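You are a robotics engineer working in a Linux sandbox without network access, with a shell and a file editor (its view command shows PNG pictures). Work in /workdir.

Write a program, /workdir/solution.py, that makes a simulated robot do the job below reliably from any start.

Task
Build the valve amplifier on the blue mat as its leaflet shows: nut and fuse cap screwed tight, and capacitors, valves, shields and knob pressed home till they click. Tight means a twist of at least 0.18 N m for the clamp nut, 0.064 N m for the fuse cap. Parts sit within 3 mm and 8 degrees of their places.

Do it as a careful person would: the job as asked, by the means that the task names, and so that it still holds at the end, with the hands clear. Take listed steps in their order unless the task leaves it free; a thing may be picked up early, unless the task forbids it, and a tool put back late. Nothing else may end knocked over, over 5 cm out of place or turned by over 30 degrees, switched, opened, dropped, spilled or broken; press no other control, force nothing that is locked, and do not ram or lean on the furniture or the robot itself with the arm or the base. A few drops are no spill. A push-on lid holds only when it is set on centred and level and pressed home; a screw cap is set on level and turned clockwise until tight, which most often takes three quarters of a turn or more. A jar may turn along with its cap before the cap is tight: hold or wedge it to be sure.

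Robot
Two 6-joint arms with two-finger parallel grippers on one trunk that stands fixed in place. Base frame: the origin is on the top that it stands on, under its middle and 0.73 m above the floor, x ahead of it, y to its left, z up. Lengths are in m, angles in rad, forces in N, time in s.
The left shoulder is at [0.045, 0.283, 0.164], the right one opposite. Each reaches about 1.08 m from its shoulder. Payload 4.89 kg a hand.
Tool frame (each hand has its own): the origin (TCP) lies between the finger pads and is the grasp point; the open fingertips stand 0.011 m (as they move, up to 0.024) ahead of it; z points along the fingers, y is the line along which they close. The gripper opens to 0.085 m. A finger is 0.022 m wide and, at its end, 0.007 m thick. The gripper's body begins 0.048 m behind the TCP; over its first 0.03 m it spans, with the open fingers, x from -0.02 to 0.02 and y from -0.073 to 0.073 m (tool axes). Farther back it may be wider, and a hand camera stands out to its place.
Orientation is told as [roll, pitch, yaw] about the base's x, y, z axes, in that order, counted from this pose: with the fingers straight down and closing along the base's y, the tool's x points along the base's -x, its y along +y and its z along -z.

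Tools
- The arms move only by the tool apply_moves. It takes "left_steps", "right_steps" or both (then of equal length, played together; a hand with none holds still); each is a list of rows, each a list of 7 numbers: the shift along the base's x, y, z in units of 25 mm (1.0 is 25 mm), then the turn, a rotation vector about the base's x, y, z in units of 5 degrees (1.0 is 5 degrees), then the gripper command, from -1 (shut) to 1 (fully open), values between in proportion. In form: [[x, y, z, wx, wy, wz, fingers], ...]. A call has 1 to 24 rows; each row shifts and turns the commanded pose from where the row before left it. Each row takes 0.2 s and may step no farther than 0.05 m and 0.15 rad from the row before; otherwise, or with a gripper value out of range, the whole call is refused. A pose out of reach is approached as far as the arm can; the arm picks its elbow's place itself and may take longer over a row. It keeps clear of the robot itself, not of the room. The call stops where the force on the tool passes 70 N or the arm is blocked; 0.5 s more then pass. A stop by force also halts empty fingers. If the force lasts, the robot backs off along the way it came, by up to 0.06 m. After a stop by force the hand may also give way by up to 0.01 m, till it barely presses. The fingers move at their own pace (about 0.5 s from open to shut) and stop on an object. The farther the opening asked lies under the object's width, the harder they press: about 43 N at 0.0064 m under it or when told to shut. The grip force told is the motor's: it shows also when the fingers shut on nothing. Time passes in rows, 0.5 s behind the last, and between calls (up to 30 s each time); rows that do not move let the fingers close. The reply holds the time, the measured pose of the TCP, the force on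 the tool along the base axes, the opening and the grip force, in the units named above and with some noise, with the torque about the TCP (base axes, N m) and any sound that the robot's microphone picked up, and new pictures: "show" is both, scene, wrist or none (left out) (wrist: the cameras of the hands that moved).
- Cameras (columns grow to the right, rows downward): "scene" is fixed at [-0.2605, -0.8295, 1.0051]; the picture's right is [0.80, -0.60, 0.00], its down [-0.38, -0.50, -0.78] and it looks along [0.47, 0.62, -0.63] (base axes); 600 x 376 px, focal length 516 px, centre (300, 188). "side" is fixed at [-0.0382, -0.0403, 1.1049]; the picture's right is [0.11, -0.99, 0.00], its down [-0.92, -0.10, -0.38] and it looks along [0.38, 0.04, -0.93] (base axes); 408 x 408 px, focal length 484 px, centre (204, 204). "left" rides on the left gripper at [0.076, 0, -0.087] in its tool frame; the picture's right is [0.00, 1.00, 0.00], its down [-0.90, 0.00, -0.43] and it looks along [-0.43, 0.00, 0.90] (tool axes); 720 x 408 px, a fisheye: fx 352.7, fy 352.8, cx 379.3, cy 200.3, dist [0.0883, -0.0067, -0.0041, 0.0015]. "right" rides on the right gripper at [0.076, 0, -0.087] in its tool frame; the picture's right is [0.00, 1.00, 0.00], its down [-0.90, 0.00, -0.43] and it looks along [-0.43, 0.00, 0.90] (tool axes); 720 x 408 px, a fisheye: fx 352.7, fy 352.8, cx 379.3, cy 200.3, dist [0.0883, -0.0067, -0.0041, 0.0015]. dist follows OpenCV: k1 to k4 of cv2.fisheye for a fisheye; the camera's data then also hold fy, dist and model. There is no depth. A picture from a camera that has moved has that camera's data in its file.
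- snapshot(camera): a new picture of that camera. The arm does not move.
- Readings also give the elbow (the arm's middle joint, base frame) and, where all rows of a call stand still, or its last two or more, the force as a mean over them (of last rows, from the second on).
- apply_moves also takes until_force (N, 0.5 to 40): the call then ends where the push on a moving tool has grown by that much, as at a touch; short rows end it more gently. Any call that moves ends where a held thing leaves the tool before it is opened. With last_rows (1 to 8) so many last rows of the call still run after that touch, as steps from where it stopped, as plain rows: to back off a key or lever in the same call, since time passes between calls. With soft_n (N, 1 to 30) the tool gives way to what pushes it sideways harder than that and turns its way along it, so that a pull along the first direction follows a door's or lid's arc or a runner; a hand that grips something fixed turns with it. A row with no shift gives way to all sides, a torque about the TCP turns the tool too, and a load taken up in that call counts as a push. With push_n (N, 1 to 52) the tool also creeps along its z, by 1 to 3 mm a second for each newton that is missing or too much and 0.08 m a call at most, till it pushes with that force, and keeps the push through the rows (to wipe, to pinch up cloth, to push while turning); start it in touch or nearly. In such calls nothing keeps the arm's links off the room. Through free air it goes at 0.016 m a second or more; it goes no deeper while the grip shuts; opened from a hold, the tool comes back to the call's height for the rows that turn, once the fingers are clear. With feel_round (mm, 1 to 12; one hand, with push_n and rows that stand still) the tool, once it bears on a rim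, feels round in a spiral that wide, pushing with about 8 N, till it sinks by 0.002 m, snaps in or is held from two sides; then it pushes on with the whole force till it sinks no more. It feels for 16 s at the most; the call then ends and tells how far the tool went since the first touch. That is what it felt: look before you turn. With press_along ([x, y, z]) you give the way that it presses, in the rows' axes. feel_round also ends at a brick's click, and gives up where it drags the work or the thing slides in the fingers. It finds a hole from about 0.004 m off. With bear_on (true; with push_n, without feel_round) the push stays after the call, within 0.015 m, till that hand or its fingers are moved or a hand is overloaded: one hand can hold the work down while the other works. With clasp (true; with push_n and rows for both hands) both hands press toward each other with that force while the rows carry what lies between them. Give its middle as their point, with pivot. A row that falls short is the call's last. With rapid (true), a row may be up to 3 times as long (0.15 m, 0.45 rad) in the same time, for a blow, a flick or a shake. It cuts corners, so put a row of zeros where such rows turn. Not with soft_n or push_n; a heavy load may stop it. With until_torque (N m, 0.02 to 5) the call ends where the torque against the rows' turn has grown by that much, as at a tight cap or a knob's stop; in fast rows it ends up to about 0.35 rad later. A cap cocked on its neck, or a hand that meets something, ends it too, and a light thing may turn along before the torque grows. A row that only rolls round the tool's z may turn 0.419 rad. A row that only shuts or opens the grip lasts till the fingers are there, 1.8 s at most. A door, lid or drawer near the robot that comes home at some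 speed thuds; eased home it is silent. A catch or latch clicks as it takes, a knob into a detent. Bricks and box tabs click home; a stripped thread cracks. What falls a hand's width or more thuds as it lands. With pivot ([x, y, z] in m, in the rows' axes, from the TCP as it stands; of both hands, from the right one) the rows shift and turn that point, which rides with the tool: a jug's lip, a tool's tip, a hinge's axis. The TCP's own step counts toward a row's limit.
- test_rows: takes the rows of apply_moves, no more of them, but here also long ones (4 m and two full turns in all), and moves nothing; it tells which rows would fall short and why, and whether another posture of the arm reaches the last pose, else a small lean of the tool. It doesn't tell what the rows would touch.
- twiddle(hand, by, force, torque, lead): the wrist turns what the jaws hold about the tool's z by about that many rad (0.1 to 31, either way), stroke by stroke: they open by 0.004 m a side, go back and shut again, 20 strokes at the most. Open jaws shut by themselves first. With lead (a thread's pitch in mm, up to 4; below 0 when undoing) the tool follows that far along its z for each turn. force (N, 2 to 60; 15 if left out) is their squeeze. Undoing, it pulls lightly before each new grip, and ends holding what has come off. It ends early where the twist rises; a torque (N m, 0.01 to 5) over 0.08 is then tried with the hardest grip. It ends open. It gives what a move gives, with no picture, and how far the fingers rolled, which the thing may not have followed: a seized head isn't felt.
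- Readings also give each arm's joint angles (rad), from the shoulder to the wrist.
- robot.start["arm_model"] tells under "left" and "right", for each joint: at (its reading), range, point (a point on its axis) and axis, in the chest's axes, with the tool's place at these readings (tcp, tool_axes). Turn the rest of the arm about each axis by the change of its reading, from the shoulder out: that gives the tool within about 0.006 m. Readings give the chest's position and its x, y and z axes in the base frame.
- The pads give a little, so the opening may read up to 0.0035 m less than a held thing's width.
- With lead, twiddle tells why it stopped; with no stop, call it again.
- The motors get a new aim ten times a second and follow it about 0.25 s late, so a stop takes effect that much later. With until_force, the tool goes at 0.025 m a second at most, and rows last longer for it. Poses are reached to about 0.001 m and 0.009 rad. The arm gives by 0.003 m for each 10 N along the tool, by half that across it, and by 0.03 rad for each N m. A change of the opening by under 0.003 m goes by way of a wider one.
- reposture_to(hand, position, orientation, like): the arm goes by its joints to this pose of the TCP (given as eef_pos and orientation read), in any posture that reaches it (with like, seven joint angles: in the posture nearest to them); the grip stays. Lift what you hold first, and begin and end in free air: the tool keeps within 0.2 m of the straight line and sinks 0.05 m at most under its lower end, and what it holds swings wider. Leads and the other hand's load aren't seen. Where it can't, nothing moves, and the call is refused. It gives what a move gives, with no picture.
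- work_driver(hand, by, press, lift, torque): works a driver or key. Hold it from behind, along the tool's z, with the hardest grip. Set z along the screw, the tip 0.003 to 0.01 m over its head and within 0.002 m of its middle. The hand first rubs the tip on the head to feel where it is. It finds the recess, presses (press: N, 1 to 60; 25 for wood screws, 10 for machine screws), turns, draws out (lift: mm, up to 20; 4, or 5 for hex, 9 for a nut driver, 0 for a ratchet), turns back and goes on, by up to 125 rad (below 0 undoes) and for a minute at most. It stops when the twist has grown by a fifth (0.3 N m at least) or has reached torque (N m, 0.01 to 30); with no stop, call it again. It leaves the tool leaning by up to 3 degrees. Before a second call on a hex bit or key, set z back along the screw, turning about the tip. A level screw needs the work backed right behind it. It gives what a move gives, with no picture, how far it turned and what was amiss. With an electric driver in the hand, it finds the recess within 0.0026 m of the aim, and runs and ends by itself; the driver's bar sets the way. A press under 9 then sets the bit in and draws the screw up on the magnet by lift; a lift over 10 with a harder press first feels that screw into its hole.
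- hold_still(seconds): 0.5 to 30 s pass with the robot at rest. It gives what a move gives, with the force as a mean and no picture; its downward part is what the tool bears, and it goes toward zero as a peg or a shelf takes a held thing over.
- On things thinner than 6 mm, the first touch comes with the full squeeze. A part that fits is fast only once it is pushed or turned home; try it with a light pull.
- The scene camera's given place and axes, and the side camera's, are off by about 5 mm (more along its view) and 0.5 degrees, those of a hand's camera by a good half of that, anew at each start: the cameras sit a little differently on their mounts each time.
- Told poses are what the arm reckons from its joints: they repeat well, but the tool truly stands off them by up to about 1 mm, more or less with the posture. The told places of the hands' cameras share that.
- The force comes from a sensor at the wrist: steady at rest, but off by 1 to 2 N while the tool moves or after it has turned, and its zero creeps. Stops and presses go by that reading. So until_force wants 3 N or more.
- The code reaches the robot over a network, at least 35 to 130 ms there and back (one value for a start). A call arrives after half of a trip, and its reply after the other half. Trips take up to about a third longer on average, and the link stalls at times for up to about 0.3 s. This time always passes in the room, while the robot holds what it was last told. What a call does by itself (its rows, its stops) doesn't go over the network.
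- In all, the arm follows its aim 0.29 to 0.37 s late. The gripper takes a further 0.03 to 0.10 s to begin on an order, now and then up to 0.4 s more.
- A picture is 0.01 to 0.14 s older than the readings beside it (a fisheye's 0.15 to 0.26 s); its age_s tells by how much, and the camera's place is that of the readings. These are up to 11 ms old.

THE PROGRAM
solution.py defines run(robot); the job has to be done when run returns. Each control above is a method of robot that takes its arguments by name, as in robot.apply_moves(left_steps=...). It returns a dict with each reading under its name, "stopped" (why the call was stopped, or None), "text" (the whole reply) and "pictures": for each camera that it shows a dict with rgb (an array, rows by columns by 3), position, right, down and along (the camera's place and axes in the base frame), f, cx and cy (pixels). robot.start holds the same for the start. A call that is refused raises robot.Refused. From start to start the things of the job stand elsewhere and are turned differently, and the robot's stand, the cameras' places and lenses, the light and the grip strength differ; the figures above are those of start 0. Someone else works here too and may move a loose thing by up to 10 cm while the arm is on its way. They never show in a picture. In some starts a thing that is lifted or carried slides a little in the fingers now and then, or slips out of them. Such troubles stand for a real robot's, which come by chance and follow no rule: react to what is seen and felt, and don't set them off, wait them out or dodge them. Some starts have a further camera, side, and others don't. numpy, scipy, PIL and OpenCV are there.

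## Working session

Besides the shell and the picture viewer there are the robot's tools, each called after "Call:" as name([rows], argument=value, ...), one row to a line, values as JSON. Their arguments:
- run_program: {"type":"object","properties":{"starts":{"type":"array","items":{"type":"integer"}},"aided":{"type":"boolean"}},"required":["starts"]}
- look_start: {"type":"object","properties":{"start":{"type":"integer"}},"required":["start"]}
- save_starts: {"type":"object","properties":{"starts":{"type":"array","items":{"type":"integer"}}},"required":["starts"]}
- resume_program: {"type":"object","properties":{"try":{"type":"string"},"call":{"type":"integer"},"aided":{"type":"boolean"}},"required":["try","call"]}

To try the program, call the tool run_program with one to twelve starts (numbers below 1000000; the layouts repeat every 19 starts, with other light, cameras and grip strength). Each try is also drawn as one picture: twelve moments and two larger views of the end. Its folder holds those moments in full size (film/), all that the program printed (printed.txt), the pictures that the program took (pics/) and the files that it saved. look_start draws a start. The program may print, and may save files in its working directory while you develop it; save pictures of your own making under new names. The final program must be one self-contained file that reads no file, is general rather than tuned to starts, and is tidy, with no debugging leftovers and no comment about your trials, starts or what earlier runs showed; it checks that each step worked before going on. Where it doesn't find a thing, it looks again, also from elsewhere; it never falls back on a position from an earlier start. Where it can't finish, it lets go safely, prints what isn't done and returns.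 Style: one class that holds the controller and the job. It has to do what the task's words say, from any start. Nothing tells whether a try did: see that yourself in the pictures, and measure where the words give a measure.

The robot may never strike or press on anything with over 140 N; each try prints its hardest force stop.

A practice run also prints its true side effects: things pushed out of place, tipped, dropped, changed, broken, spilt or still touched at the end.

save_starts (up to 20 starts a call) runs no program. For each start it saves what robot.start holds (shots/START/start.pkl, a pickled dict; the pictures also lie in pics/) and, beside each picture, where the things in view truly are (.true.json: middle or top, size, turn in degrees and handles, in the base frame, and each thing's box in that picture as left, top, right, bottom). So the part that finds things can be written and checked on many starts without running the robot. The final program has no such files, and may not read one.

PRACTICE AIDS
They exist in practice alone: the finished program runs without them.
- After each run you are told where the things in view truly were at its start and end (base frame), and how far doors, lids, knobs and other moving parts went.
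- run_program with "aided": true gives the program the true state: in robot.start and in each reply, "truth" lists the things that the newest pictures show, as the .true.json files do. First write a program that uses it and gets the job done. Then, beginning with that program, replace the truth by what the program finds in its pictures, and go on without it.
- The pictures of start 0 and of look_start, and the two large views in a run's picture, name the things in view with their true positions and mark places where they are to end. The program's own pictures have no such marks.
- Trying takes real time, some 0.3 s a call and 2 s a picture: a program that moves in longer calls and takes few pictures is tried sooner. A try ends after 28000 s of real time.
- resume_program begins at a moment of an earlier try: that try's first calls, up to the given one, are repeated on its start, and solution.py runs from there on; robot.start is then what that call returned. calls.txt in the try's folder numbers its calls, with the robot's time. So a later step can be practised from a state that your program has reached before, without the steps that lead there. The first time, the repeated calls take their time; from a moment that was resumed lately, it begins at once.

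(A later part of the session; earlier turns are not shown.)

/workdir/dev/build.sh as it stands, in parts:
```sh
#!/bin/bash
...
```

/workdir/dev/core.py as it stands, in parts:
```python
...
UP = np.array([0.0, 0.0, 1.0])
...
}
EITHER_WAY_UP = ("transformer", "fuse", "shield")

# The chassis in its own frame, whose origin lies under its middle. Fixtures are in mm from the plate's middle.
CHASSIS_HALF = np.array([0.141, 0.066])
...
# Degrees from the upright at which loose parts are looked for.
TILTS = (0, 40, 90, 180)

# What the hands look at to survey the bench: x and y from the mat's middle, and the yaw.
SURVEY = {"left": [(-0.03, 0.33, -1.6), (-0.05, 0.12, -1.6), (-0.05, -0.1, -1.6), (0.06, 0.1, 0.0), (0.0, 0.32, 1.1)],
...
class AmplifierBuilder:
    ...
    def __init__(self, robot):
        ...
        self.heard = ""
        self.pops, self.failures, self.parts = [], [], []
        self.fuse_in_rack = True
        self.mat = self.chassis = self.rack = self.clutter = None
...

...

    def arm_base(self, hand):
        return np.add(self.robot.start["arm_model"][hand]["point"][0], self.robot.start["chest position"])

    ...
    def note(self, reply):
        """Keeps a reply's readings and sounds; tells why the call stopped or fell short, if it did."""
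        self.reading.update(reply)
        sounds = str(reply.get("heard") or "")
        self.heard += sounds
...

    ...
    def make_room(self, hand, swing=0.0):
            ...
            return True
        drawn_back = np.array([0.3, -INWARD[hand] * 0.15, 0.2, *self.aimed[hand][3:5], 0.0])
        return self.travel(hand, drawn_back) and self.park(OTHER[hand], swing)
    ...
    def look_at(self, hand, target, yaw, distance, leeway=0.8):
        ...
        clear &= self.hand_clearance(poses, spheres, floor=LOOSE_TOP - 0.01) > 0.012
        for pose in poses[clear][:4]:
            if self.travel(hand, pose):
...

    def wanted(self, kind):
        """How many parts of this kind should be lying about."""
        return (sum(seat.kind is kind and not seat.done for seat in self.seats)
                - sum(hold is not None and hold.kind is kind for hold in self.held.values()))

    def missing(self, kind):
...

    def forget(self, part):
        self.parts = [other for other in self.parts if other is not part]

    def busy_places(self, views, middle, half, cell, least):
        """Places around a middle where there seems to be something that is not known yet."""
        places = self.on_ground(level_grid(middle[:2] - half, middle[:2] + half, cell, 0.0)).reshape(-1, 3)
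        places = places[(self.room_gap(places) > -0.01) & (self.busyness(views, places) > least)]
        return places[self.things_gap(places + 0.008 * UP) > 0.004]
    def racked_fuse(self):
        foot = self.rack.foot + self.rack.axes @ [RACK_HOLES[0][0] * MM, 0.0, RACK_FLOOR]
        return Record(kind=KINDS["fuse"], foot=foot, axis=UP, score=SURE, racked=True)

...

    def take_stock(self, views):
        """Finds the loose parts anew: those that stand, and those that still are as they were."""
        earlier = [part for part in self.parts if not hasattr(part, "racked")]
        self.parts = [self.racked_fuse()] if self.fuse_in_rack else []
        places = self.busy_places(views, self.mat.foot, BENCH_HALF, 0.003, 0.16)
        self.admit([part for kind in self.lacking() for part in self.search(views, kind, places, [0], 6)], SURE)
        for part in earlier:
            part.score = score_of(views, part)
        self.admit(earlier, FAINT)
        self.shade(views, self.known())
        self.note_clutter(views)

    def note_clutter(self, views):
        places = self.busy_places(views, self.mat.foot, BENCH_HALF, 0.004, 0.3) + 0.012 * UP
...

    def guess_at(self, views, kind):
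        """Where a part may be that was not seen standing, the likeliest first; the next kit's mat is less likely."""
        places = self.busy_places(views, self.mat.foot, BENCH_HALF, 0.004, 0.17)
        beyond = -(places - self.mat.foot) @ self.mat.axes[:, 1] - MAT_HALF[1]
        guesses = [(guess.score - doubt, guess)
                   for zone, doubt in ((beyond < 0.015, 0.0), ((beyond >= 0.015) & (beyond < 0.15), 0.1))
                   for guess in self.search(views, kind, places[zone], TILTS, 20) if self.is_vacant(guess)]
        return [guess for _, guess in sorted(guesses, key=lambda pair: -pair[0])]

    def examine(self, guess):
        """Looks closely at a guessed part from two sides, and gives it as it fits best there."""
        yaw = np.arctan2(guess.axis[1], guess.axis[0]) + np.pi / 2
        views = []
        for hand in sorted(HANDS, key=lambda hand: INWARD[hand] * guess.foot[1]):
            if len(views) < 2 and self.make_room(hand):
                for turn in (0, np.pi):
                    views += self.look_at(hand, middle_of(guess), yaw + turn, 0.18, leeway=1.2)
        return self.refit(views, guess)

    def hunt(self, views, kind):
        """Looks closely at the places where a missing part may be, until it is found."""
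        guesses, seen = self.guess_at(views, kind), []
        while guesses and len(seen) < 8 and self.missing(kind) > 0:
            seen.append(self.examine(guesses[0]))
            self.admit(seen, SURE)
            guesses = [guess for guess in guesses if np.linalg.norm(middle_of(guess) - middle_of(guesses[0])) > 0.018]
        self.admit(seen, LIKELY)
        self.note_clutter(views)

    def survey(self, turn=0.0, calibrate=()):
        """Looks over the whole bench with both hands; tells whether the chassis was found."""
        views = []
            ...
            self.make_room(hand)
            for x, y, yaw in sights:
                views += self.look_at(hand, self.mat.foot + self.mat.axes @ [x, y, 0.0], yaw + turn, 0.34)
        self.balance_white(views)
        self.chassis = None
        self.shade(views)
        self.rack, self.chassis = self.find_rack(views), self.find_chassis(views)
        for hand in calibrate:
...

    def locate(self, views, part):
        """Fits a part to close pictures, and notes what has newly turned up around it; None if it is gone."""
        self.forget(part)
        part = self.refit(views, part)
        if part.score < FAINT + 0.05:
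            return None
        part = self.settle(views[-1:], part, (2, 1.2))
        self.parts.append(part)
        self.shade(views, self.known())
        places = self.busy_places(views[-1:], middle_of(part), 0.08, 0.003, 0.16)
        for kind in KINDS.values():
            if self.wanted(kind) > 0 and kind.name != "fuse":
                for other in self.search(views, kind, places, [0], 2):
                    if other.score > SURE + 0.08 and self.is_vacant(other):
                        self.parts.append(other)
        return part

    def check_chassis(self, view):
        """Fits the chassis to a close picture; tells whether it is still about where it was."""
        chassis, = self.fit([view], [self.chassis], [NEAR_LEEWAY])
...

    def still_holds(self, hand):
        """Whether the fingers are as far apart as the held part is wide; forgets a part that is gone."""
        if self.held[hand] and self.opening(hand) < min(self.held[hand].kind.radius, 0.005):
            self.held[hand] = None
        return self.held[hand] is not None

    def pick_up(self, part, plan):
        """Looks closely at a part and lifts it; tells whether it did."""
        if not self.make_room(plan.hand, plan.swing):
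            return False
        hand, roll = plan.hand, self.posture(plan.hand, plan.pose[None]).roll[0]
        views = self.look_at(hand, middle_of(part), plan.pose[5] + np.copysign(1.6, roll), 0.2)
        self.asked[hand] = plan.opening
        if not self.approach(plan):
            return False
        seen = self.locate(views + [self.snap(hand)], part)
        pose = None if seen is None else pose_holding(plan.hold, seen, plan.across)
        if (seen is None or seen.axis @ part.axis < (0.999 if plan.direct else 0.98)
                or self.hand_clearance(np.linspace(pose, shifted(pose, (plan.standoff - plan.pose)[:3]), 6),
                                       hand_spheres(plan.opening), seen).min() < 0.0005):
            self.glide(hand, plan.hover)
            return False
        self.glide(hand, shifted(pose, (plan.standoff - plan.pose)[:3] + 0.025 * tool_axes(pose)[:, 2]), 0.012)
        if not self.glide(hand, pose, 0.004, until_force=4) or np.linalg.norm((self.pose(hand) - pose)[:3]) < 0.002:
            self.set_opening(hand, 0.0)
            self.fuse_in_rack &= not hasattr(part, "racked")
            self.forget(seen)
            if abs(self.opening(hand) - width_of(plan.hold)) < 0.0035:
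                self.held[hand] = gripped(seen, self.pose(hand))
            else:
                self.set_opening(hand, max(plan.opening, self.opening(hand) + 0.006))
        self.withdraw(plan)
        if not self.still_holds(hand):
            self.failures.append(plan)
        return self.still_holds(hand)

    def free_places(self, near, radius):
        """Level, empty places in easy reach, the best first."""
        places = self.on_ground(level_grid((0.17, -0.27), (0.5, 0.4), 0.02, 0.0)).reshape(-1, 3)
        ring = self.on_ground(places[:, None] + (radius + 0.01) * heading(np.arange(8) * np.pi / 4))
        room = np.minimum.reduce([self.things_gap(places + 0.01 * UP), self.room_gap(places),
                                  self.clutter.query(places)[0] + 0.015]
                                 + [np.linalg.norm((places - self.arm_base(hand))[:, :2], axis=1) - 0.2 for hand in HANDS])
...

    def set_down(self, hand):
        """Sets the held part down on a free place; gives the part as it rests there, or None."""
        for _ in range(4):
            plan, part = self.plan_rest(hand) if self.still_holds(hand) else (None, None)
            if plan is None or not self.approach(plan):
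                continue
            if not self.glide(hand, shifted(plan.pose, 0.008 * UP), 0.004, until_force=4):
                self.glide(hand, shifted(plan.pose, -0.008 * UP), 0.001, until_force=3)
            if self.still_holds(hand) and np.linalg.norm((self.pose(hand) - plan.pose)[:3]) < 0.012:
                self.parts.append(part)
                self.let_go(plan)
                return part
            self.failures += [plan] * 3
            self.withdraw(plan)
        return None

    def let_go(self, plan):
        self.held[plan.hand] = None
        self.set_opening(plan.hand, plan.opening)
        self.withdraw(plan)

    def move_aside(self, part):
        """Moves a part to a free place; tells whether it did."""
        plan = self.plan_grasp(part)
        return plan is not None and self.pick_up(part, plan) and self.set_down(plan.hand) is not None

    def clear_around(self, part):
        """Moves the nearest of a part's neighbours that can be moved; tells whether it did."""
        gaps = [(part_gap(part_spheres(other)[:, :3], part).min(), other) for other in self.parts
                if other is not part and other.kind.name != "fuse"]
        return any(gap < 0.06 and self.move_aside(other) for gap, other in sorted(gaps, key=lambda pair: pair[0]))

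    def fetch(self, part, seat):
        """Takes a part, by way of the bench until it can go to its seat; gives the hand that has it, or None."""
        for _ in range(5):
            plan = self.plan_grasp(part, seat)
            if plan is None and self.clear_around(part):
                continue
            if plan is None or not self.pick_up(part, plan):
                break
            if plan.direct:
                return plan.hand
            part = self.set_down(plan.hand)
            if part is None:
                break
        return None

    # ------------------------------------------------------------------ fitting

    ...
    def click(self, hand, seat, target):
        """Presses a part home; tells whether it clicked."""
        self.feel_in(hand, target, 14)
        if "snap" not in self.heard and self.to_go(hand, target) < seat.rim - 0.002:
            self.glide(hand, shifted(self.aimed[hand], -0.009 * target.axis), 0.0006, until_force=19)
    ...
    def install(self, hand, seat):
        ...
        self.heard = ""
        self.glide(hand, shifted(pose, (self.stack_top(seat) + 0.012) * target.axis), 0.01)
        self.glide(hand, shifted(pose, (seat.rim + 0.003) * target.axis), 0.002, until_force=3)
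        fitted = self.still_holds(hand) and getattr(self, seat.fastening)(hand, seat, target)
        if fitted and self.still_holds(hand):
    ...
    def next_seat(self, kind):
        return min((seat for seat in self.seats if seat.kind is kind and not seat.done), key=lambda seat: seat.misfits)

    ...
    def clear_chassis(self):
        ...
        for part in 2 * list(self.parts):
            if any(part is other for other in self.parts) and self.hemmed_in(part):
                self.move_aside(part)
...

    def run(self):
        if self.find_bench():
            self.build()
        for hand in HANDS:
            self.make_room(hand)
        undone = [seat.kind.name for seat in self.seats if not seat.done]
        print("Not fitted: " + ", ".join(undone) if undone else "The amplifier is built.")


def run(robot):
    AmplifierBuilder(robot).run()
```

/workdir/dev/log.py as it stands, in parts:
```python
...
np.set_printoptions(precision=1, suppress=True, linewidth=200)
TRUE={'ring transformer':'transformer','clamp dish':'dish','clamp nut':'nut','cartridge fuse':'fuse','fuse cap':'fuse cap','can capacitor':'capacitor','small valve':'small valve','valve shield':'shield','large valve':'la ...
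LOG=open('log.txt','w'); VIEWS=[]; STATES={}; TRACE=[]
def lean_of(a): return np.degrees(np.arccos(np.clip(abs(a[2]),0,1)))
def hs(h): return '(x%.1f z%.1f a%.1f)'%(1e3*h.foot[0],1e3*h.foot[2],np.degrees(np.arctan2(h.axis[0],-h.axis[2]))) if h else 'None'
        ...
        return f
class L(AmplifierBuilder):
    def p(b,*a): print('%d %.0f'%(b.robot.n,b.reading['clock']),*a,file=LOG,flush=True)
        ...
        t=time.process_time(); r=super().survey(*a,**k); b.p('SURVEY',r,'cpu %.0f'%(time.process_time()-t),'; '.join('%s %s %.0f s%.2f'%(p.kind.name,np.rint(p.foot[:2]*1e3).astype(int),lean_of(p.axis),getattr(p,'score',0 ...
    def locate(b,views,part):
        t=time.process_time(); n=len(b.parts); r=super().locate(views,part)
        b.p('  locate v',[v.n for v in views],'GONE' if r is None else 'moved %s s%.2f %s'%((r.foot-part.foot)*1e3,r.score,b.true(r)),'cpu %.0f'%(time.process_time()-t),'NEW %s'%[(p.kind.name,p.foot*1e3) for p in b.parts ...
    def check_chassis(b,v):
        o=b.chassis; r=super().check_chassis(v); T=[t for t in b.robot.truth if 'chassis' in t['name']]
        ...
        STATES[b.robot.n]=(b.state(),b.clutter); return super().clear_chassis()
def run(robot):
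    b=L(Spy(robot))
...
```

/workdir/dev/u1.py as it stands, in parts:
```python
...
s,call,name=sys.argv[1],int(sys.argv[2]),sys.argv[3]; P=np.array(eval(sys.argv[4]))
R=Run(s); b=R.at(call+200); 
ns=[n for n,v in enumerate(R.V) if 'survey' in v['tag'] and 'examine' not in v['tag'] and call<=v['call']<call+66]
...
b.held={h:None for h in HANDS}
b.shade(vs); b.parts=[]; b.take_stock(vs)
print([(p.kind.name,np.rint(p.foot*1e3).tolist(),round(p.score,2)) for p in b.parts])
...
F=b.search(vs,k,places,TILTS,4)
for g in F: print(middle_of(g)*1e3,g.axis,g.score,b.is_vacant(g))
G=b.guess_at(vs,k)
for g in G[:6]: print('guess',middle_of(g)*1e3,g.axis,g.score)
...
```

View /workdir/pics/a.png

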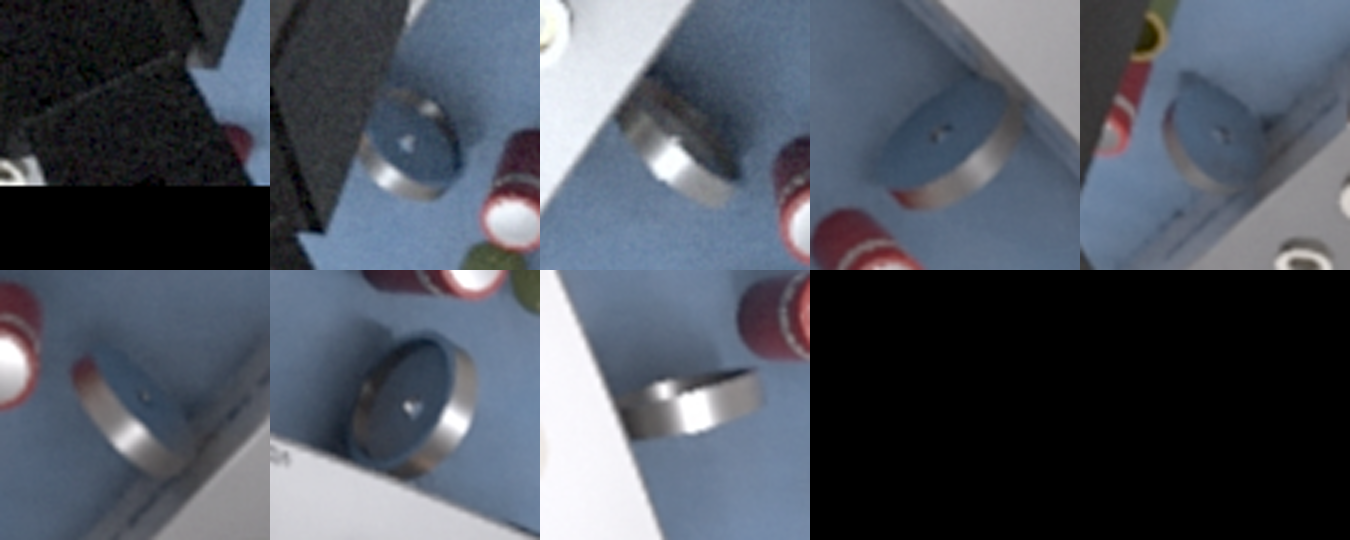

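```bash
cd /workdir/dev; rm -f ../pics/a.png; OMP_NUM_THREADS=1 python3 - <<'E'
import sys; sys.argv=['',"61","0","large valve","[0.331,-0.041,0.016]"]
exec(open('u1.py').read().replace('R.at(call+200)','R.at(0)'))
E
```

```text
[('fuse', [381.0, -116.0, 6.0], 0.4), ('shield', [221.0, -232.0, 2.0], np.float64(0.8)), ('shield', [319.0, -183.0, 2.0], np.float64(0.8)), ('capacitor', [114.0, -35.0, 0.0], np.float64(0.79)), ('capacitor', [142.0, -214.0, 2.0], np.float64(0.77)), ('knob', [359.0, 192.0, 2.0], np.float64(0.76)), ('large valve', [102.0, -116.0, 2.0], np.float64(0.67)), ('nut', [163.0, 175.0, 2.0], np.float64(0.64)), ('dish', [221.0, 325.0, 0.0], np.float64(0.63)), ('transformer', [392.0, 337.0, 0.0], np.float64(0.58)), ('small valve', [90.0, 74.0, 0.0], np.float64(0.57)), ('small valve', [430.0, -162.0, 2.0], np.float64(0.52))]
busy 0.32198489353215815 gap 0.02605242581884989
[327.15 -40.89  16.58] [-0.5  -0.86  0.  ] 0.25714613192056446 False
[329.77 -40.71  16.36] [-0. -1. -0.] 0.11822586611227641 True
[318.06 -28.25  16.38] [ 0.96  0.29 -0.  ] 0.1251179247290636 False
[319.14 -49.29  39.54] [0.04 0.64 0.77] 0.10510482417981895 True
guess [330.11 -42.15  16.74] [-0.4  -0.92  0.  ] 0.4073722311565055
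guess [ 487.5  -152.64   37.6 ] [-0.55  0.33  0.77] 0.17307990183918723
guess [486.62 -44.14  37.64] [-0.63 -0.13  0.77] 0.1531810695440666
guess [ 488.8  -154.22   37.61] [-0.33  0.55  0.77] 0.15050408616070757
guess [486.96 -44.85  37.63] [-0.62  0.15  0.77] 0.1344239873924548
guess [ 486.69 -151.83   37.63] [-0.64 -0.    0.77] 0.12469132693717956
```

View /workdir/pics/a.png

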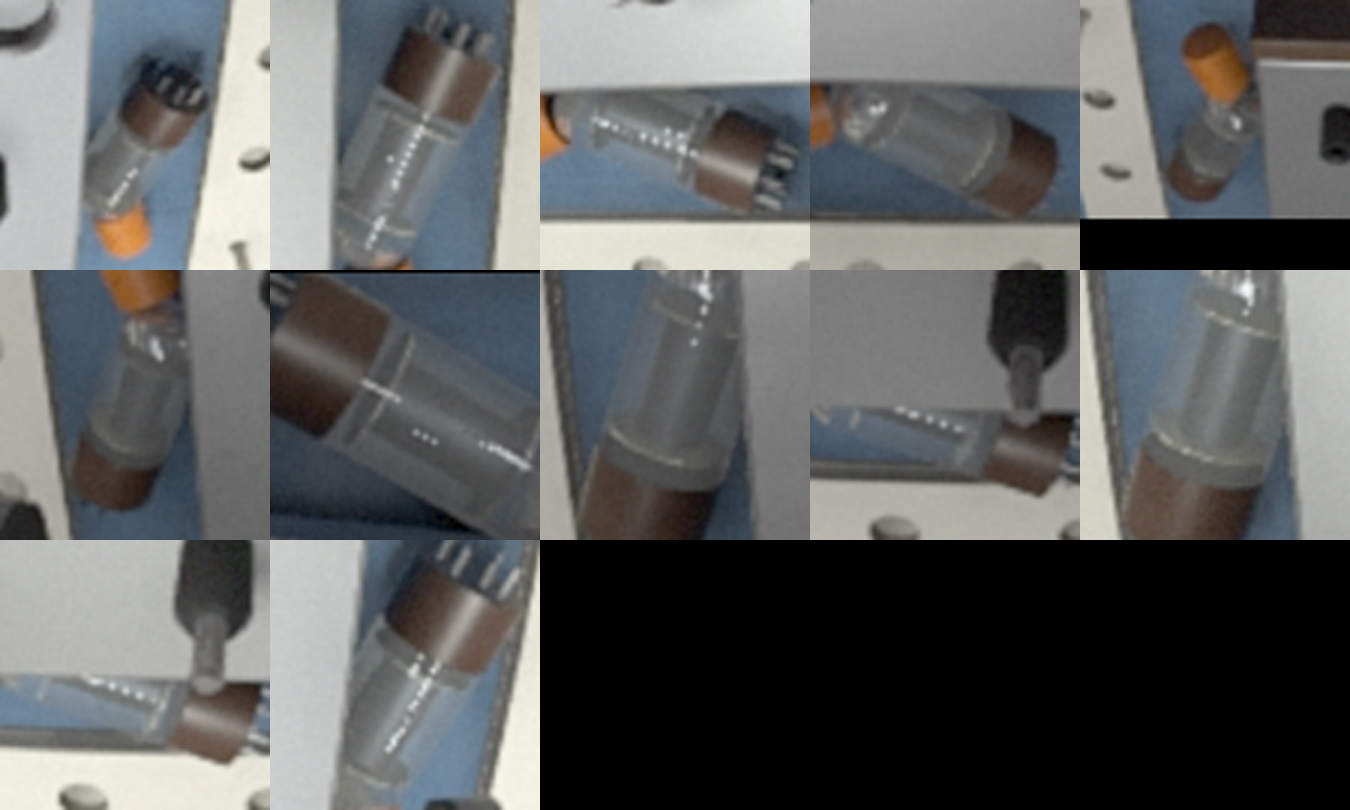

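```bash
cd /workdir/dev; grep -A1 "PICK fuse cap" ../runs/022_start61/log.txt | grep locate; rm -f ../pics/a.png; cat > u2.py <<'E'
from rl import *
R=Run(61); b=R.at(241)
cap=[p for p in b.parts if p.kind.name=='fuse cap'][0]; print(cap.foot,cap.axis)
valve=Record(kind=KINDS['large valve'],axis=unit(np.array([-0.4,-0.92,0])),foot=None); valve.foot=np.array([.3301,-.04215,.0167])-valve.axis*.037
print('overlap',overlap(cap,valve))
ims=[]
for pair in eval(sys.argv[1]):
    vs=[R.view(n,b) for n in pair]; b.shade(vs)
    A=b.settle(vs,cap); B=b.settle(vs,upended(cap))
    print(pair,[(round(g.score,2),round(evidence(vs,g))) for g in (A,B)])
    for v in vs: ims.append(overlay(v,[],3,(project(v,middle_of(cap)),50)))
mont(ims,'/workdir/pics/a.png',4,rot=False)
E
OMP_NUM_THREADS=1 python3 u2.py "[(19,20),(47,48),(49,50),(77,78)]"
```

```text
248 694   locate v [47, 48] moved [  7.7 -22.6  -0.7] s0.64 err [ 0.1  0.  -0.1] tilt 88/90 cpu 1 
256 712   locate v [49, 50] moved [-8.6 24.   2.5] s0.62 err [-0.4  0.5  0.7] tilt 84/90 cpu 1 
366 991   locate v [79, 80] moved [-7.5 24.6  1.9] s0.60 err [-0.3  0.3  0.5] tilt 86/90 cpu 1 
374 1009   locate v [81, 82] moved [  8.8 -24.1  -1.9] s0.61 err [ 0.4 -0.2 -0.6] tilt 90/90 cpu 1 
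476 1259   locate v [110, 111] moved [-8.8 24.1  2. ] s0.61 err [-0.2  0.4  0.5] tilt 86/90 cpu 1 
484 1278   locate v [112, 113] moved [  8.8 -24.2  -1.9] s0.65 err [ 0.3 -0.3 -0.5] tilt 90/90 cpu 1 
[ 0.32 -0.08  0.01] [ 0.31 -0.95  0.05]
overlap True
(19, 20) [(np.float64(0.68), 192), (np.float64(0.61), 183)]
(47, 48) [(np.float64(0.59), 202), (np.float64(0.68), 225)]
(49, 50) [(np.float64(0.63), 225), (np.float64(0.71), 270)]
(77, 78) [(np.float64(0.76), 268), (np.float64(0.78), 345)]
```

View /workdir/pics/a.png

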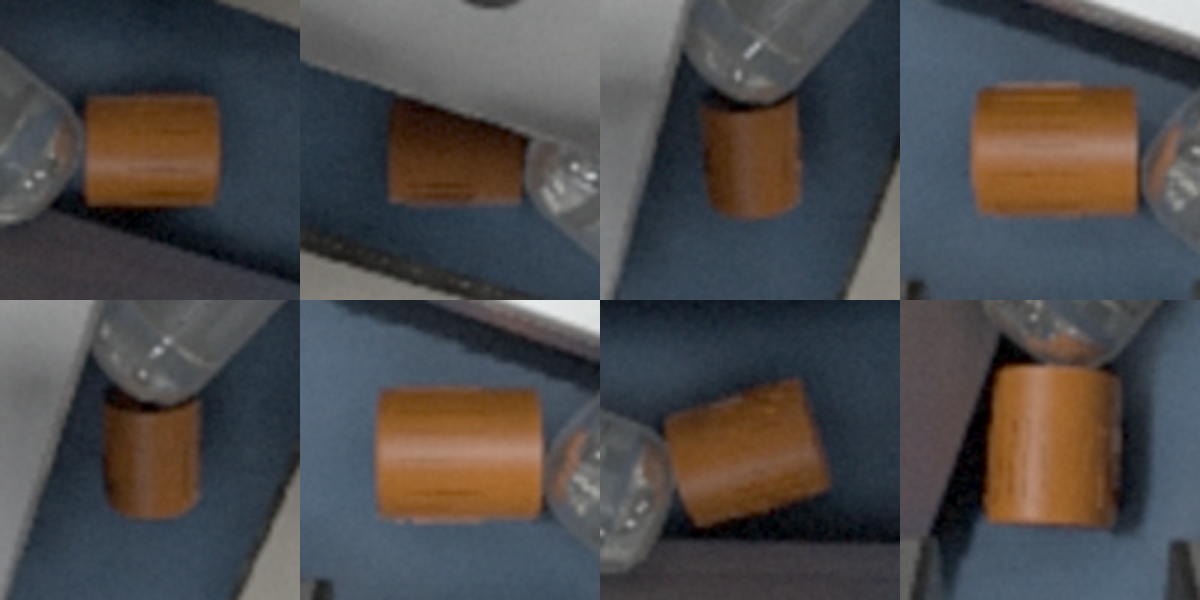

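```bash
cd /workdir/dev; cp -r src /tmp/src_022; python3 - <<'E'
from ed import *
fn('overlap','''
def body_points(part):
    """Points spread through a part's inside."""
    line = part.foot + np.linspace(0.1, 0.9, 5)[:, None, None] * part.kind.height * part.axis
    return (line + all_round(part.axis, 6) * 0.6 * part.kind.radius).reshape(-1, 3)


def overlap(a, b):
    """Whether two parts would take up the same room."""
    return any((part_gap(body_points(one), other) < 0).mean() > 0.12 for one, other in ((a, b), (b, a)))


def level_distance(a, b):
    return np.linalg.norm((a - b)[..., :2], axis=-1)
''')
fn('is_vacant','''
    def open_seats(self, kind):
        return [seat for seat in self.seats if seat.kind is kind and not seat.done]

    def is_vacant(self, part):
        """Whether nothing that is known takes up a part's room; it may enclose the fixture that it is meant for."""
        points = body_points(part)
        gap = np.minimum.reduce([box_gap(points, *slab(self.chassis, CHASSIS_HALF, PLATE_TOP)), mast_gap(points),
                                 self.room_gap(points) + 0.005])
        seated = any(level_distance(mounted(self.chassis, seat.fixture).foot, part.foot) < 0.007
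                     for seat in self.open_seats(part.kind))
        others = self.parts if seated else self.known()
        return (gap < 0).mean() < 0.12 and not any(overlap(part, other) for other in others)
''')
fn('wanted','''
    def wanted(self, kind):
        """How many parts of this kind should be lying about."""
        return len(self.open_seats(kind)) - sum(hold.kind is kind for hold in self.held.values() if hold)
''')
fn('forget','''
    def forget(self, part):
        self.parts = [other for other in self.parts if other is not part]

    def is_known(self, part):
        return any(other is part for other in self.parts)
''')
fn('take_stock','''
    def take_stock(self, views):
        """Finds the loose parts anew: those that stand, and those that still are as they were."""
        earlier = [part for part in self.parts if part.kind.name != "fuse" or not self.fuse_in_rack]
        for part in earlier:
            part.score = score_of(views, part)
        self.parts = [self.racked_fuse()] if self.fuse_in_rack else []
        places = self.busy_places(views, self.mat.foot, BENCH_HALF, 0.003, 0.16)
        standing = [part for kind in self.lacking() for part in self.search(views, kind, places, [0], 6)]
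        self.admit(earlier + [part for part in standing if part.score > SURE], FAINT)
        self.shade(views, self.known())
        self.note_clutter(views)
''')
rep(", axis=UP, score=SURE, racked=True)",", axis=UP, score=SURE)")
fn('guess_at','''
    def guess_at(self, views, kind):
        """Where a part may be that was not seen standing, the likeliest first.

        It is likelier near where it got lost or on its seat, and less likely on the next kit's mat
        or where it has been looked for before.
        """
        places = self.busy_places(views, self.mat.foot, BENCH_HALF, 0.004, 0.17)
        beyond = -(places - self.mat.foot) @ self.mat.axes[:, 1] - MAT_HALF[1]
        zones = [(places[beyond < 0.015], TILTS, 20, 0.0), (places[(beyond >= 0.015) & (beyond < 0.15)], TILTS, 20, 0.1)]
        if kind.name in self.last_seen:
            perches = [mounted(self.chassis, seat.fixture).foot + height * UP for seat in self.open_seats(kind)
                       for height in np.arange(0, max(self.stack_top(seat), 0) + 0.002, 0.002)]
            zones += [(places[level_distance(places, self.last_seen[kind.name]) < 0.13], FINE_TILTS, 20, -0.08),
                      (np.array(perches), (0, 12), 3, -0.08)]
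        guesses = []
        for zone, tilts, count, doubt in zones:
            for guess in filter(self.is_vacant, self.search(views, kind, zone, tilts, count)):
                looks = sum(other.kind is kind and overlap(guess, other) for other in self.examined)
                guesses.append((guess.score - doubt - 0.06 * looks, guess))
        return [guess for _, guess in sorted(guesses, key=lambda pair: -pair[0])]

    def look_around(self, place, yaw, distance):
        """Pictures of a place from three sides, as far as the hands can get there."""
        views = []
        for hand in sorted(HANDS, key=lambda hand: INWARD[hand] * place[1]):
            if len(views) < 2 and self.make_room(hand):
                for turn in (0.0, 2.1, 4.2):
                    views += self.look_at(hand, place, yaw + turn, distance)
        return views
''')
fn('examine','''
    def examine(self, guess):
        """Looks closely at a guessed part, and gives it as it fits best there."""
        self.examined.append(guess)
        views = self.look_around(middle_of(guess), np.arctan2(guess.axis[1], guess.axis[0]) + 0.5, 0.18)
        return self.refit(views, guess, 0.0) if views else Record(**dict(vars(guess), score=0.0))
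''')
rep('''            for x, y, yaw in sights:
                views += self.look_at(hand, self.mat.foot + self.mat.axes @ [x, y, 0.0], yaw + turn, 0.34)
''','''            for x, y, yaw in sights:
                views += self.look_at(hand, self.mat.foot + self.mat.axes @ [x, y, 0.0], yaw + turn, 0.34)
        for kind in self.lacking():
            if kind.name in self.last_seen:
                views += self.look_around(self.on_ground(self.last_seen[kind.name]), 1.6 + turn, 0.24)
''')
fn('refit','''
    def refit(self, views, part, trust):
        """The pose in which a part fits close pictures best, near the one that it was thought to have.

        A part whose ends look much alike is turned end for end only on more evidence than this trust.
        """
        self.shade(views, [other for other in self.known() if not overlap(part, other)])
        middle = middle_of(part)
        places = self.on_ground(level_grid(middle - 0.018, middle + 0.019, 0.003, 0.0)).reshape(-1, 3)
        guesses = [self.settle(views, part), *filter(self.is_vacant, self.search(views, part.kind, places, TILTS, 4))]
        best = max(guesses, key=lambda guess: guess.score + 0.04 * (guess.axis @ part.axis))
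        if part.kind.name in ENDS_ALIKE:
            best = max(best, upended(best), key=lambda way: evidence(views, way) + trust / 2 * (way.axis @ part.axis))
        return self.settle(views, best)
''')
fn('locate','''
    def locate(self, views, part):
        """Fits a part to close pictures, and notes what has newly turned up around it; tells whether it is there."""
        self.forget(part)
        self.last_seen[part.kind.name] = middle_of(part)
        seen = self.refit(views, part, 12.0)
        if seen.score < FAINT + 0.05:
            return False
        vars(part).update(vars(self.settle(views[-1:], seen, (2, 1.2))))
        self.parts.append(part)
        self.shade(views, self.known())
        places = self.busy_places(views[-1:], middle_of(part), 0.08, 0.003, 0.16)
        for kind in KINDS.values():
            if self.wanted(kind) > 0 and kind.name != "fuse":
                for other in self.search(views, kind, places, [0], 2):
                    if other.score > SURE + 0.08 and self.is_vacant(other):
                        self.parts.append(other)
        return True
''')
rep('''EITHER_WAY_UP = ("transformer", "fuse", "shield")
''','''EITHER_WAY_UP = ("transformer", "fuse", "shield")
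ENDS_ALIKE = ("dish", "fuse cap", "knob")
''')
rep('''TILTS = (0, 40, 90, 180)
''','''TILTS = (0, 40, 90, 180)
FINE_TILTS = (0, 20, 40, 55, 68, 80, 90, 100, 115, 135, 160, 180)
''')
rep('''        self.pops, self.failures, self.parts = [], [], []
''','''        self.pops, self.failures, self.parts, self.examined = [], [], [], []
        self.last_seen = {}
''')
fn('still_holds','''
    def still_holds(self, hand):
        """Whether the fingers are as far apart as the held part is wide; forgets a part that is gone."""
        hold = self.held[hand]
        if hold and self.opening(hand) < min(hold.kind.radius, 0.005):
            self.last_seen[hold.kind.name], self.held[hand] = self.pose(hand)[:3], None
        return self.held[hand] is not None
''')
fn('pick_up','''
    def pick_up(self, part, plan):
        """Looks closely at a part and lifts it; tells whether it did."""
        if not self.make_room(plan.hand, plan.swing):
            self.failures.append(plan)
            return False
        hand, roll, axis = plan.hand, self.posture(plan.hand, plan.pose[None]).roll[0], part.axis
        views = self.look_at(hand, middle_of(part), plan.pose[5] + np.copysign(1.6, roll), 0.2)
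        self.asked[hand] = plan.opening
        if not self.approach(plan):
            return False
        there = self.locate(views + [self.snap(hand)], part)
        self.fuse_in_rack &= there or part.kind.name != "fuse"
        pose, back = pose_holding(plan.hold, part, plan.across), (plan.standoff - plan.pose)[:3]
        room = self.hand_clearance(np.linspace(pose, shifted(pose, back), 6), hand_spheres(plan.opening), part).min()
        if not there or part.axis @ axis < (0.999 if plan.direct else 0.98) or room < 0.0005:
            self.glide(hand, plan.hover)
            return False
        self.glide(hand, shifted(pose, back + 0.025 * tool_axes(pose)[:, 2]), 0.012)
        if not self.glide(hand, pose, 0.004, until_force=4) or np.linalg.norm((self.pose(hand) - pose)[:3]) < 0.002:
            self.grip(hand, part, plan)
        self.withdraw(plan)
        if not self.still_holds(hand):
            self.failures.append(plan)
        return self.still_holds(hand)

    def grip(self, hand, part, plan):
        """Shuts the fingers on a part, and opens them again if what they meet has not its width."""
        self.set_opening(hand, 0.0)
        self.fuse_in_rack &= part.kind.name != "fuse"
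        self.forget(part)
        if abs(self.opening(hand) - width_of(plan.hold)) < 0.0035:
            self.held[hand] = gripped(part, self.pose(hand))
        else:
            self.set_opening(hand, max(plan.opening, self.opening(hand) + 0.006))
''')
fn('fetch','''
    def fetch(self, part, seat):
        """Takes a part, by way of the bench until it can go to its seat; gives the hand that has it, or None."""
        for _ in range(8):
            if not self.is_known(part) or any(self.held.values()):
                break
            plan = self.plan_grasp(part, seat)
            if plan is None:
                if not self.clear_around(part):
                    break
            elif self.pick_up(part, plan):
                if plan.direct:
                    return plan.hand
                part = self.set_down(plan.hand)
        return None
''')
rep("if any(part is other for other in self.parts) and self.hemmed_in(part):","if self.is_known(part) and not any(self.held.values()) and self.hemmed_in(part):")
rep("return min((seat for seat in self.seats if seat.kind is kind and not seat.done), key=lambda seat: seat.misfits)","return min(self.open_seats(kind), key=lambda seat: seat.misfits)")
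rep('''        self.feel_in(hand, target, 14)
        if "snap" not in self.heard and''','''        if "snap" not in self.heard:
            self.feel_in(hand, target, 14)
        if "snap" not in self.heard and''')
rep('''        self.glide(hand, shifted(pose, (self.stack_top(seat) + 0.012) * target.axis), 0.01)
        self.glide(hand, shifted(pose, (seat.rim + 0.003) * target.axis), 0.002, until_force=3)
''','''        self.glide(hand, shifted(pose, (self.stack_top(seat) + 0.022) * target.axis), 0.01)
        self.glide(hand, shifted(pose, (seat.rim + 0.003) * target.axis), 0.002, until_force=3)
''')
rep("drawn_back = np.array([0.3, -INWARD[hand] * 0.15, 0.2, *self.aimed[hand][3:5], 0.0])","drawn_back = shifted(np.array([0.3, -INWARD[hand] * 0.15, *self.aimed[hand][2:5], 0.0]), 0.02 * UP)")
rep("for pose in poses[clear][:4]:","for pose in poses[clear][:28:4]:")
E
python3 - <<'E'
s=open('/workdir/dev/log.py').read()
a=s.index("    def locate(b,views,part):"); z=s.index("    def check_chassis")
s=s[:a]+'''    def locate(b,views,part):
        t=time.process_time(); n=len(b.parts); f,a=part.foot,part.axis; r=super().locate(views,part)
        b.p('  locate v',[v.n for v in views],'GONE' if not r else 'moved %s %.0fdeg s%.2f %s'%((part.foot-f)*1e3,np.degrees(np.arccos(min(part.axis@a,1))),part.score,b.true(part)),'NEW %s'%[(p.kind.name,p.foot*1e3) for p in b.parts[n:]] if len(b.parts)>n else ''); return r
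'''+s[z:]
s=s.replace("def lean_of(a): return np.degrees(np.arccos(np.clip(abs(a[2]),0,1)))","def lean_of(a): return np.degrees(np.arccos(np.clip(a[2],-1,1)))")
open('/workdir/dev/log.py','w').write(s)
E
./build.sh dev/log.py; python3 - <<'E'
import pickle
d=pickle.load(open('/workdir/runs/022_start70/log.pkl','rb'))
for c in d['trace']:
    if c['name']=='snapshot': print([k for k in c['r']]); break
print(c['r']['truth'][1])
E
OMP_NUM_THREADS=1 python3 tc.py 70 424 434 "large valve" | cut -c1-220; cat fake.py | head -60
```

```text
['stopped', 'taken', 'truth']
{'name': 'ring transformer', 'centre': [0.118, 0.114, 0.014], 'size': [0.056, 0.056, 0.028], 'yaw': 170.0, 'tilt': 0, 'foot_top_z': [0.0, 0.028]}
424 apply l  [360.2 370.4 159.7] [-0.1 -0.1 16.8] F [ 0.  -0.7 -0.5] w28.1   [[360.0, 370.0, 137.0, 0]] 
425 apply l  [264.8 -89.2 183. ] [ -0.1   0.  -50.7] F [ 3.2 -2.1 -0.1] w27.6   [[265.0, -89.0, 151.0, 1]] 
426 apply l {'until_force': 5} [266.6 -88.4 183. ] [ -0.1   0.  -50.7] F [0.  0.  0.3] w27.6   [[267.0, -88.0, 151.0, 1]] 
427 hold_ r {'seconds': 0.7} [ 438.6 -292.6  644.3] [-0.3 -0.2 90.1] F [ 0.1  0.  -0.7] w34.8   [[267.0, -88.0, 151.0, 1]] 
428 snapshot
429 apply l  [266.2 -88.6 124.8] [ -0.1   0.  -50.7] F [0.4 0.5 0.2] w27.6   [[266.0, -88.0, 92.0, 1]] 
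430 apply l {'until_force': 3} [266.1 -88.6 116.8] [ -0.4   0.  -50.7] F [ 1.6 -3.9 -5.9] w27.6 stopped in row 5 (left hand): the force on the tool changed  snap [[266.0, -89.0, 84.0, 0]] 
431 apply l {'push_n': 14, 'feel_round': 3} [265.5 -88.4 115.6] [  0.1  -0.2 -49.3] F [ -0.9 -18.6   4.1] w27.6   [[265.0, -88.0, 84.0, 0]] 
432 apply l  [264.2 -87.8 115.6] [  0.   -0.1 -49.4] F [ -4.5 -18.2  -4.3] w27.6   [[264.0, -88.0, 84.0, 0]] 
433 apply l  [263.9 -87.8 115.5] [  0.   -0.1 -49.4] F [ 0.3  0.6 -0.4] w38.4   [[264.0, -88.0, 84.0, 0]] 
434 apply l  [265.4 -82.7 193.9] [  0.3   0.6 -49.4] F [-0.4 -0.7 -0.8] w38.4   [[264.0, -88.0, 84.0, 0]] 
from data import *
import re
class Fake:
    class Refused(Exception): pass
    def __init__(s,start):
        s.start=start; s.r={k:v for k,v in start.items() if k not in('pictures',)}; s.t=0; s.calls=0; s.pics=0; s.b=None
    def apply_moves(s,**k):
        s.calls+=1; stopped=None
        for h in HANDS:
            if h+'_steps' not in k: continue
            rows=np.array(k[h+'_steps']); assert len(rows)<=24
            assert np.linalg.norm(rows[:,:3],axis=1).max()<=2 and np.linalg.norm(rows[:,3:6],axis=1).max()*np.radians(5)<=0.15,rows
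            p=np.array(s.r[h+'_eef_pos']); R=Rotation.from_euler('xyz',s.r[h+'_orientation'])
            for r in rows:
                p=p+r[:3]*.025; R=Rotation.from_rotvec(r[3:6]*5,degrees=True)*R; s.t+=max(.2,np.linalg.norm(r[:3]) if 'until_force' in k else 0)
            s.t+=.6; s.r[h+'_eef_pos']=p; s.r[h+'_orientation']=R.as_euler('xyz'); w=(rows[-1,6]+1)/2*.085
            s.r[h+'_gripper_width']=w if w>0.001 else s.width
        return dict(s.r,stopped=stopped)
class F(AmplifierBuilder):
    def snap(b,h): b.robot.pics+=1; b.robot.t+=1; return Record(hand=h)
    def locate(b,views,part): b.out+=f' v{len(views)}'; return part
    def pick_up(b,part,p): b.robot.width=width_of(p.hold); b.out+=' PICK'*(not p.direct); return super().pick_up(part,p)
    def check_chassis(b,v): return True
    def check_hold(b,v): pass
    def verify(b,*a): return True
    def survey(b,*a): b.out+=' SURVEY'
    def rest(b,h,seat,target): b.glide(h,shifted(b.aimed[h],-b.to_go(h,target)*UP)); return True
    click=screw=rest
    def travel(b,h,g):
        t=time.time(); r=super().travel(h,g); b.tr+=time.time()-t
        if not r: b.out+=f' NOTRAVEL({h} {b.aimed[h]}->{g})'
        return r
    def plan_grasp(b,part,seat=None,**k):
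        if k: return super().plan_grasp(part,seat,**k)
        t=time.time(); p=super().plan_grasp(part,seat); pass
        b.out+=f'\n  {part.kind.name} {part.foot[:2]} '+(f'{p.hand[0]} sw{p.swing} r{p.risk:.1f} '+('' if p.direct else f'SLANT{np.degrees(np.arctan2(p.hold.axis[0],-p.hold.axis[2])):.0f}{" END"*int(is_endwise(p.hold))}') if p else 'NOPLAN')+f' {time.time()-t:.1f}s'; return p
    def plan_rest(b,h):
        t=time.time(); p,q=super().plan_rest(h); b.out+=f' rest {q.foot[:2]} z{q.axis[2]:.0f} r{p.risk:.1f} {time.time()-t:.1f}s' if p else ' NOREST'; return p,q
    def let_go(b,p): b.out+=f' put(sw{p.swing} r{p.risk:.1f})'; super().let_go(p)
def scene(s):
    st,mat,rack,ch,cl,parts=pickle.load(open(f'/workdir/dev/scene{s}.pkl','rb'))
    b=F(Fake(st)); b.out=''; b.tr=0
    for h in HANDS: b.glide(h,shifted(b.aimed[h],[-.02,0,.08])); b.park(h)
    b.mat,b.rack,b.chassis,b.clutter=mat,rack,ch,cl; b.parts=[Record(kind=KINDS[n],foot=f,axis=a) for n,f,a in parts]; return b
def job(s):
    b=scene(s); t=time.time(); b.build()
    L=b.out.split('\n'); L=L if V else [l for l in L if any(w in l for w in('PICK','NO','SURV'))]
    return f'{s} L{s%19} done {sum(x.done for x in b.seats)} sim {b.robot.t:.0f}s calls {b.robot.calls} pics {b.robot.pics} cpu {time.time()-t:.0f} travel {b.tr:.0f}'+''.join('\n'+l for l in list(dict.fromkeys(re.sub(r' [0-2]\.\ds','',l) for l in L))[:20 if V else 7])
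V='-v' in sys.argv
if __name__=='__main__':
    from multiprocessing import Pool
    for r in Pool(2).imap(job,[int(a) for a in sys.argv[1:] if a!='-v'] or STARTS[:-1]): print(r,flush=True)
```

```bash
cd /workdir/dev; python3 - <<'E'
from ed import *
fn('still_holds','''
    def still_holds(self, hand):
        """Whether a hand has its part; forgets a part that is gone."""
        if not self.grips(hand):
            self.held[hand] = None
        return self.held[hand] is not None
''')
rep('''    def arm_base(self, hand):''','''    def grips(self, hand):
        """Whether the part that a hand took still keeps its fingers apart."""
        return self.held[hand] is not None and self.opening(hand) > min(self.held[hand].kind.radius, 0.005)

    def arm_base(self, hand):''')
rep('''        self.reading.update(reply)
''','''        carriers = list(filter(self.grips, HANDS))
        self.reading.update(reply)
        self.last_seen.update({self.held[hand].kind.name: self.pose(hand)[:3] for hand in carriers})
''')
fn('set_down','''
    def set_down(self, hand):
        """Sets the held part down on a free place; gives the part as it rests there, if that is known."""
        for _ in range(4):
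            plan, part = self.plan_rest(hand) if self.still_holds(hand) else (None, None)
            if plan is None:
                break
            if not self.approach(plan):
                continue
            if not self.glide(hand, shifted(plan.pose, 0.008 * UP), 0.004, until_force=4):
                self.glide(hand, shifted(plan.pose, -0.008 * UP), 0.001, until_force=3)
            if self.still_holds(hand) and np.linalg.norm((self.pose(hand) - plan.pose)[:3]) < 0.016:
                self.parts.append(part)
                self.let_go(plan)
                return part
            self.failures += [plan] * 3
            self.withdraw(plan)
        if self.still_holds(hand):
            self.lower_and_open(hand)
        return None

    def lower_and_open(self, hand):
        """Lowers a part over a free place, whichever way it is held, and lets go when it touches."""
        for place in self.free_places(self.pose(hand)[:3], 0.02)[:30:3]:
            above = np.append(place + 0.17 * UP, self.aimed[hand][3:])
            if self.make_room(hand) and self.travel(hand, above):
                self.glide(hand, shifted(above, -0.16 * UP), 0.003, until_force=3)
                self.held[hand] = None
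                self.set_opening(hand, self.opening(hand) + 0.014)
                self.glide(hand, above, 0.012)
                return
''')
fn('run','''
    def run(self):
        try:
            if self.find_bench():
                self.build()
            else:
                print("The mat with the chassis was not found.")
        except self.robot.Refused as refusal:
            print("The robot refused a call:", refusal)
        for hand in HANDS:
            self.set_down(hand)
        for hand in 2 * HANDS:
            self.make_room(hand)
        undone = [seat.kind.name for seat in self.seats if not seat.done]
        print("Not fitted: " + ", ".join(undone) if undone else "The amplifier is built.")
''')
s=open('fake.py').read()
s=s.replace("b.out+=f' v{len(views)}'; return part","b.out+=f' v{len(views)}'; return True")
open('fake.py','w').write(s)
E
cat > drop.py <<'E'


class D(L):
    armed=None; phase=None
    def rows(b,h,poses):
        r=super().rows(h,poses)
        if getattr(b,'cut',None) is not None:
            for x in r[b.cut:]: x[6]=min(1,2*(b.opening(h)+0.008)/FULL_OPENING-1)
        return r
    def follow(b,h,poses,**k):
        names=[f.name for f in traceback.extract_stack()]
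        ph=None
        if b.armed and b.grips(h) and 'install' in names and np.ptp(poses[:,:3],axis=0).max()>0.004:
            ph='travel' if 'travel' in names else 'descent' if 'approach' not in names else None
        if ph is None or ph!=b.armed: return super().follow(h,poses,**k)
        b.armed=None; n=len(poses)-1; i=int(b.rng.integers(min(1,n-1),min(n,22))); kind=b.held[h].kind; b.cut=i
        super().follow(h,poses[:i+4]); b.cut=None; b.stay(h,1); b.note(b.robot.hold_still(seconds=2.0))
        T=sorted([t for t in b.robot.truth if TRUE.get(t['name'])==kind.name],key=lambda t:np.linalg.norm((b.pose(h)[:3]-t['centre'])[:2]))
        b.p('DROP',kind.name,ph,'at',b.pose(h)[:3]*1e3,[(t['centre'],t['tilt']) for t in T])
        return 'the held thing left the tool'
    def build(b):
        b.rng=np.random.default_rng(int(abs(b.chassis.foot[0])*1e9)); b.clear_chassis()
        needs={'transformer':['dish','nut'],'dish':['nut']}
        while not all(s.done for s in b.seats) and not any(b.held.values()) and b.reading['clock']<LIMIT:
            kind=next(s.kind for s in b.seats if not s.done); w=b.wanted(kind)
            b.armed=b.rng.choice(['travel','travel','travel','descent']) if b.rng.random()<CHANCE.get(kind.name,0.5) else None
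            for a in range(4):
                b.work_on(kind,a)
                if b.wanted(kind)<w: break
            else:
                b.p('SKIP',kind.name); seat=b.next_seat(kind)
                b.seats=[s for s in b.seats if s is not seat and s.kind.name not in needs.get(kind.name,[])]
L=D
LIMIT=3000; CHANCE={'transformer':.8,'dish':.9,'nut':.9,'fuse':.9,'fuse cap':.9,'knob':.9}
E
sed -i 's/super()\./super(L0,b)./g' log.py; sed -i 's/^class L(AmplifierBuilder):/class L0(AmplifierBuilder):/; s/^def run(robot):/L=L0\ndef run(robot):/' log.py
./build.sh dev/log.py dev/drop.py; OMP_NUM_THREADS=1 timeout 560 python3 fake.py 23 28 34 2>&1 | cut -c1-200
```

```text
23 L4 done 14 sim 613s calls 286 pics 52 cpu 47 travel 3
  fuse cap [ 0.33 -0.1 ] NOPLAN 3.3s
  fuse cap [ 0.33 -0.1 ] NOPLAN 3.4s
  large valve [ 0.35 -0.01] r sw0.0 r1.8 SLANT90 4.8s PICK v2 rest [0.23 0.21] z0 r0.5 put(sw0.0 r0.5)
  nut [0.16 0.18] r sw0.5 r0.5  v2 NOTRAVEL(left [ 0.33  0.13  0.64  0.    0.   -2.07]->[ 0.44  0.29  0.64  0.    0.   -1.57]) put(sw0.0 r1.0)
  fuse cap [ 0.33 -0.1 ] r sw0.0 r1.3 SLANT180 END PICK v2 rest [ 0.38 -0.24] z0 r0.4 put(sw0.0 r0.4)
  fuse cap [ 0.38 -0.24] r sw0.0 r0.8 SLANT-50 PICK v2 rest [ 0.37 -0.23] z1 r0.9 put(sw0.0 r0.9)
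  capacitor [ 0.14 -0.21] r sw0.0 r0.5 SLANT10 PICK v2 rest [ 0.37 -0.25] z1 r0.4 put(sw0.0 r0.4)
28 L9 done 14 sim 671s calls 306 pics 54 cpu 23 travel 5
  transformer [0.09 0.26] r sw1.0 r0.7  v2 NOTRAVEL(left [ 0.16  0.03  0.64  0.    0.   -2.57]->[ 0.44  0.29  0.64  0.    0.   -1.57]) put(sw0.0 r0.5)
  fuse cap [ 0.47 -0.3 ] r sw0.0 r0.9 SLANT0 PICK v2 rest [ 0.35 -0.25] z1 r0.4 put(sw0.0 r0.4)
  capacitor [ 0.09 -0.01] r sw0.0 r0.6 SLANT30 PICK v2 rest [0.25 0.21] z1 r0.4 put(sw0.0 r0.4)
  small valve [ 0.21 -0.29] l sw0.0 r1.3 SLANT-70 PICK NOTRAVEL(left [ 0.44  0.29  0.64  0.    0.   -1.57]->[ 0.24 -0.32  0.1   0.   -0.25 -3.31]) NOTRAVEL(left [ 0.44  0.29  0.64  0.    0.   -1.57]->
  small valve [ 0.2  -0.21] l sw0.0 r0.6 SLANT-50 PICK v2 rest [ 0.25 -0.25] z1 r0.5 put(sw0.0 r0.5)
  shield [ 0.16 -0.3 ] l sw1.0 r0.6 SLANT0 PICK v2 rest [ 0.33 -0.25] z1 r0.4 NOTRAVEL(right [ 0.16 -0.03  0.64  0.    0.    2.57]->[ 0.44 -0.29  0.64  0.    0.    1.57]) put(sw0.0 r0.4)
  shield [ 0.14 -0.02] l sw0.0 r0.4 SLANT10 PICK v2 rest [0.25 0.21] z1 r0.4 put(sw0.0 r0.4)
34 L15 done 14 sim 514s calls 240 pics 46 cpu 24 travel 2
  dish [0.12 0.21] r sw0.5 r0.5  v2 NOTRAVEL(left [ 0.33  0.13  0.64  0.    0.   -2.07]->[ 0.44  0.29  0.64  0.    0.   -1.57]) put(sw0.0 r0.9)
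  fuse cap [ 0.15 -0.29] r sw0.0 r0.5 SLANT20 PICK v2 rest [ 0.27 -0.27] z1 r0.4 put(sw0.0 r0.4)
  large valve [0.42 0.23] r sw0.0 r1.0 SLANT60 6.1s PICK v2 rest [0.37 0.31] z1 r1.5 4.9s put(sw0.0 r1.5)
```

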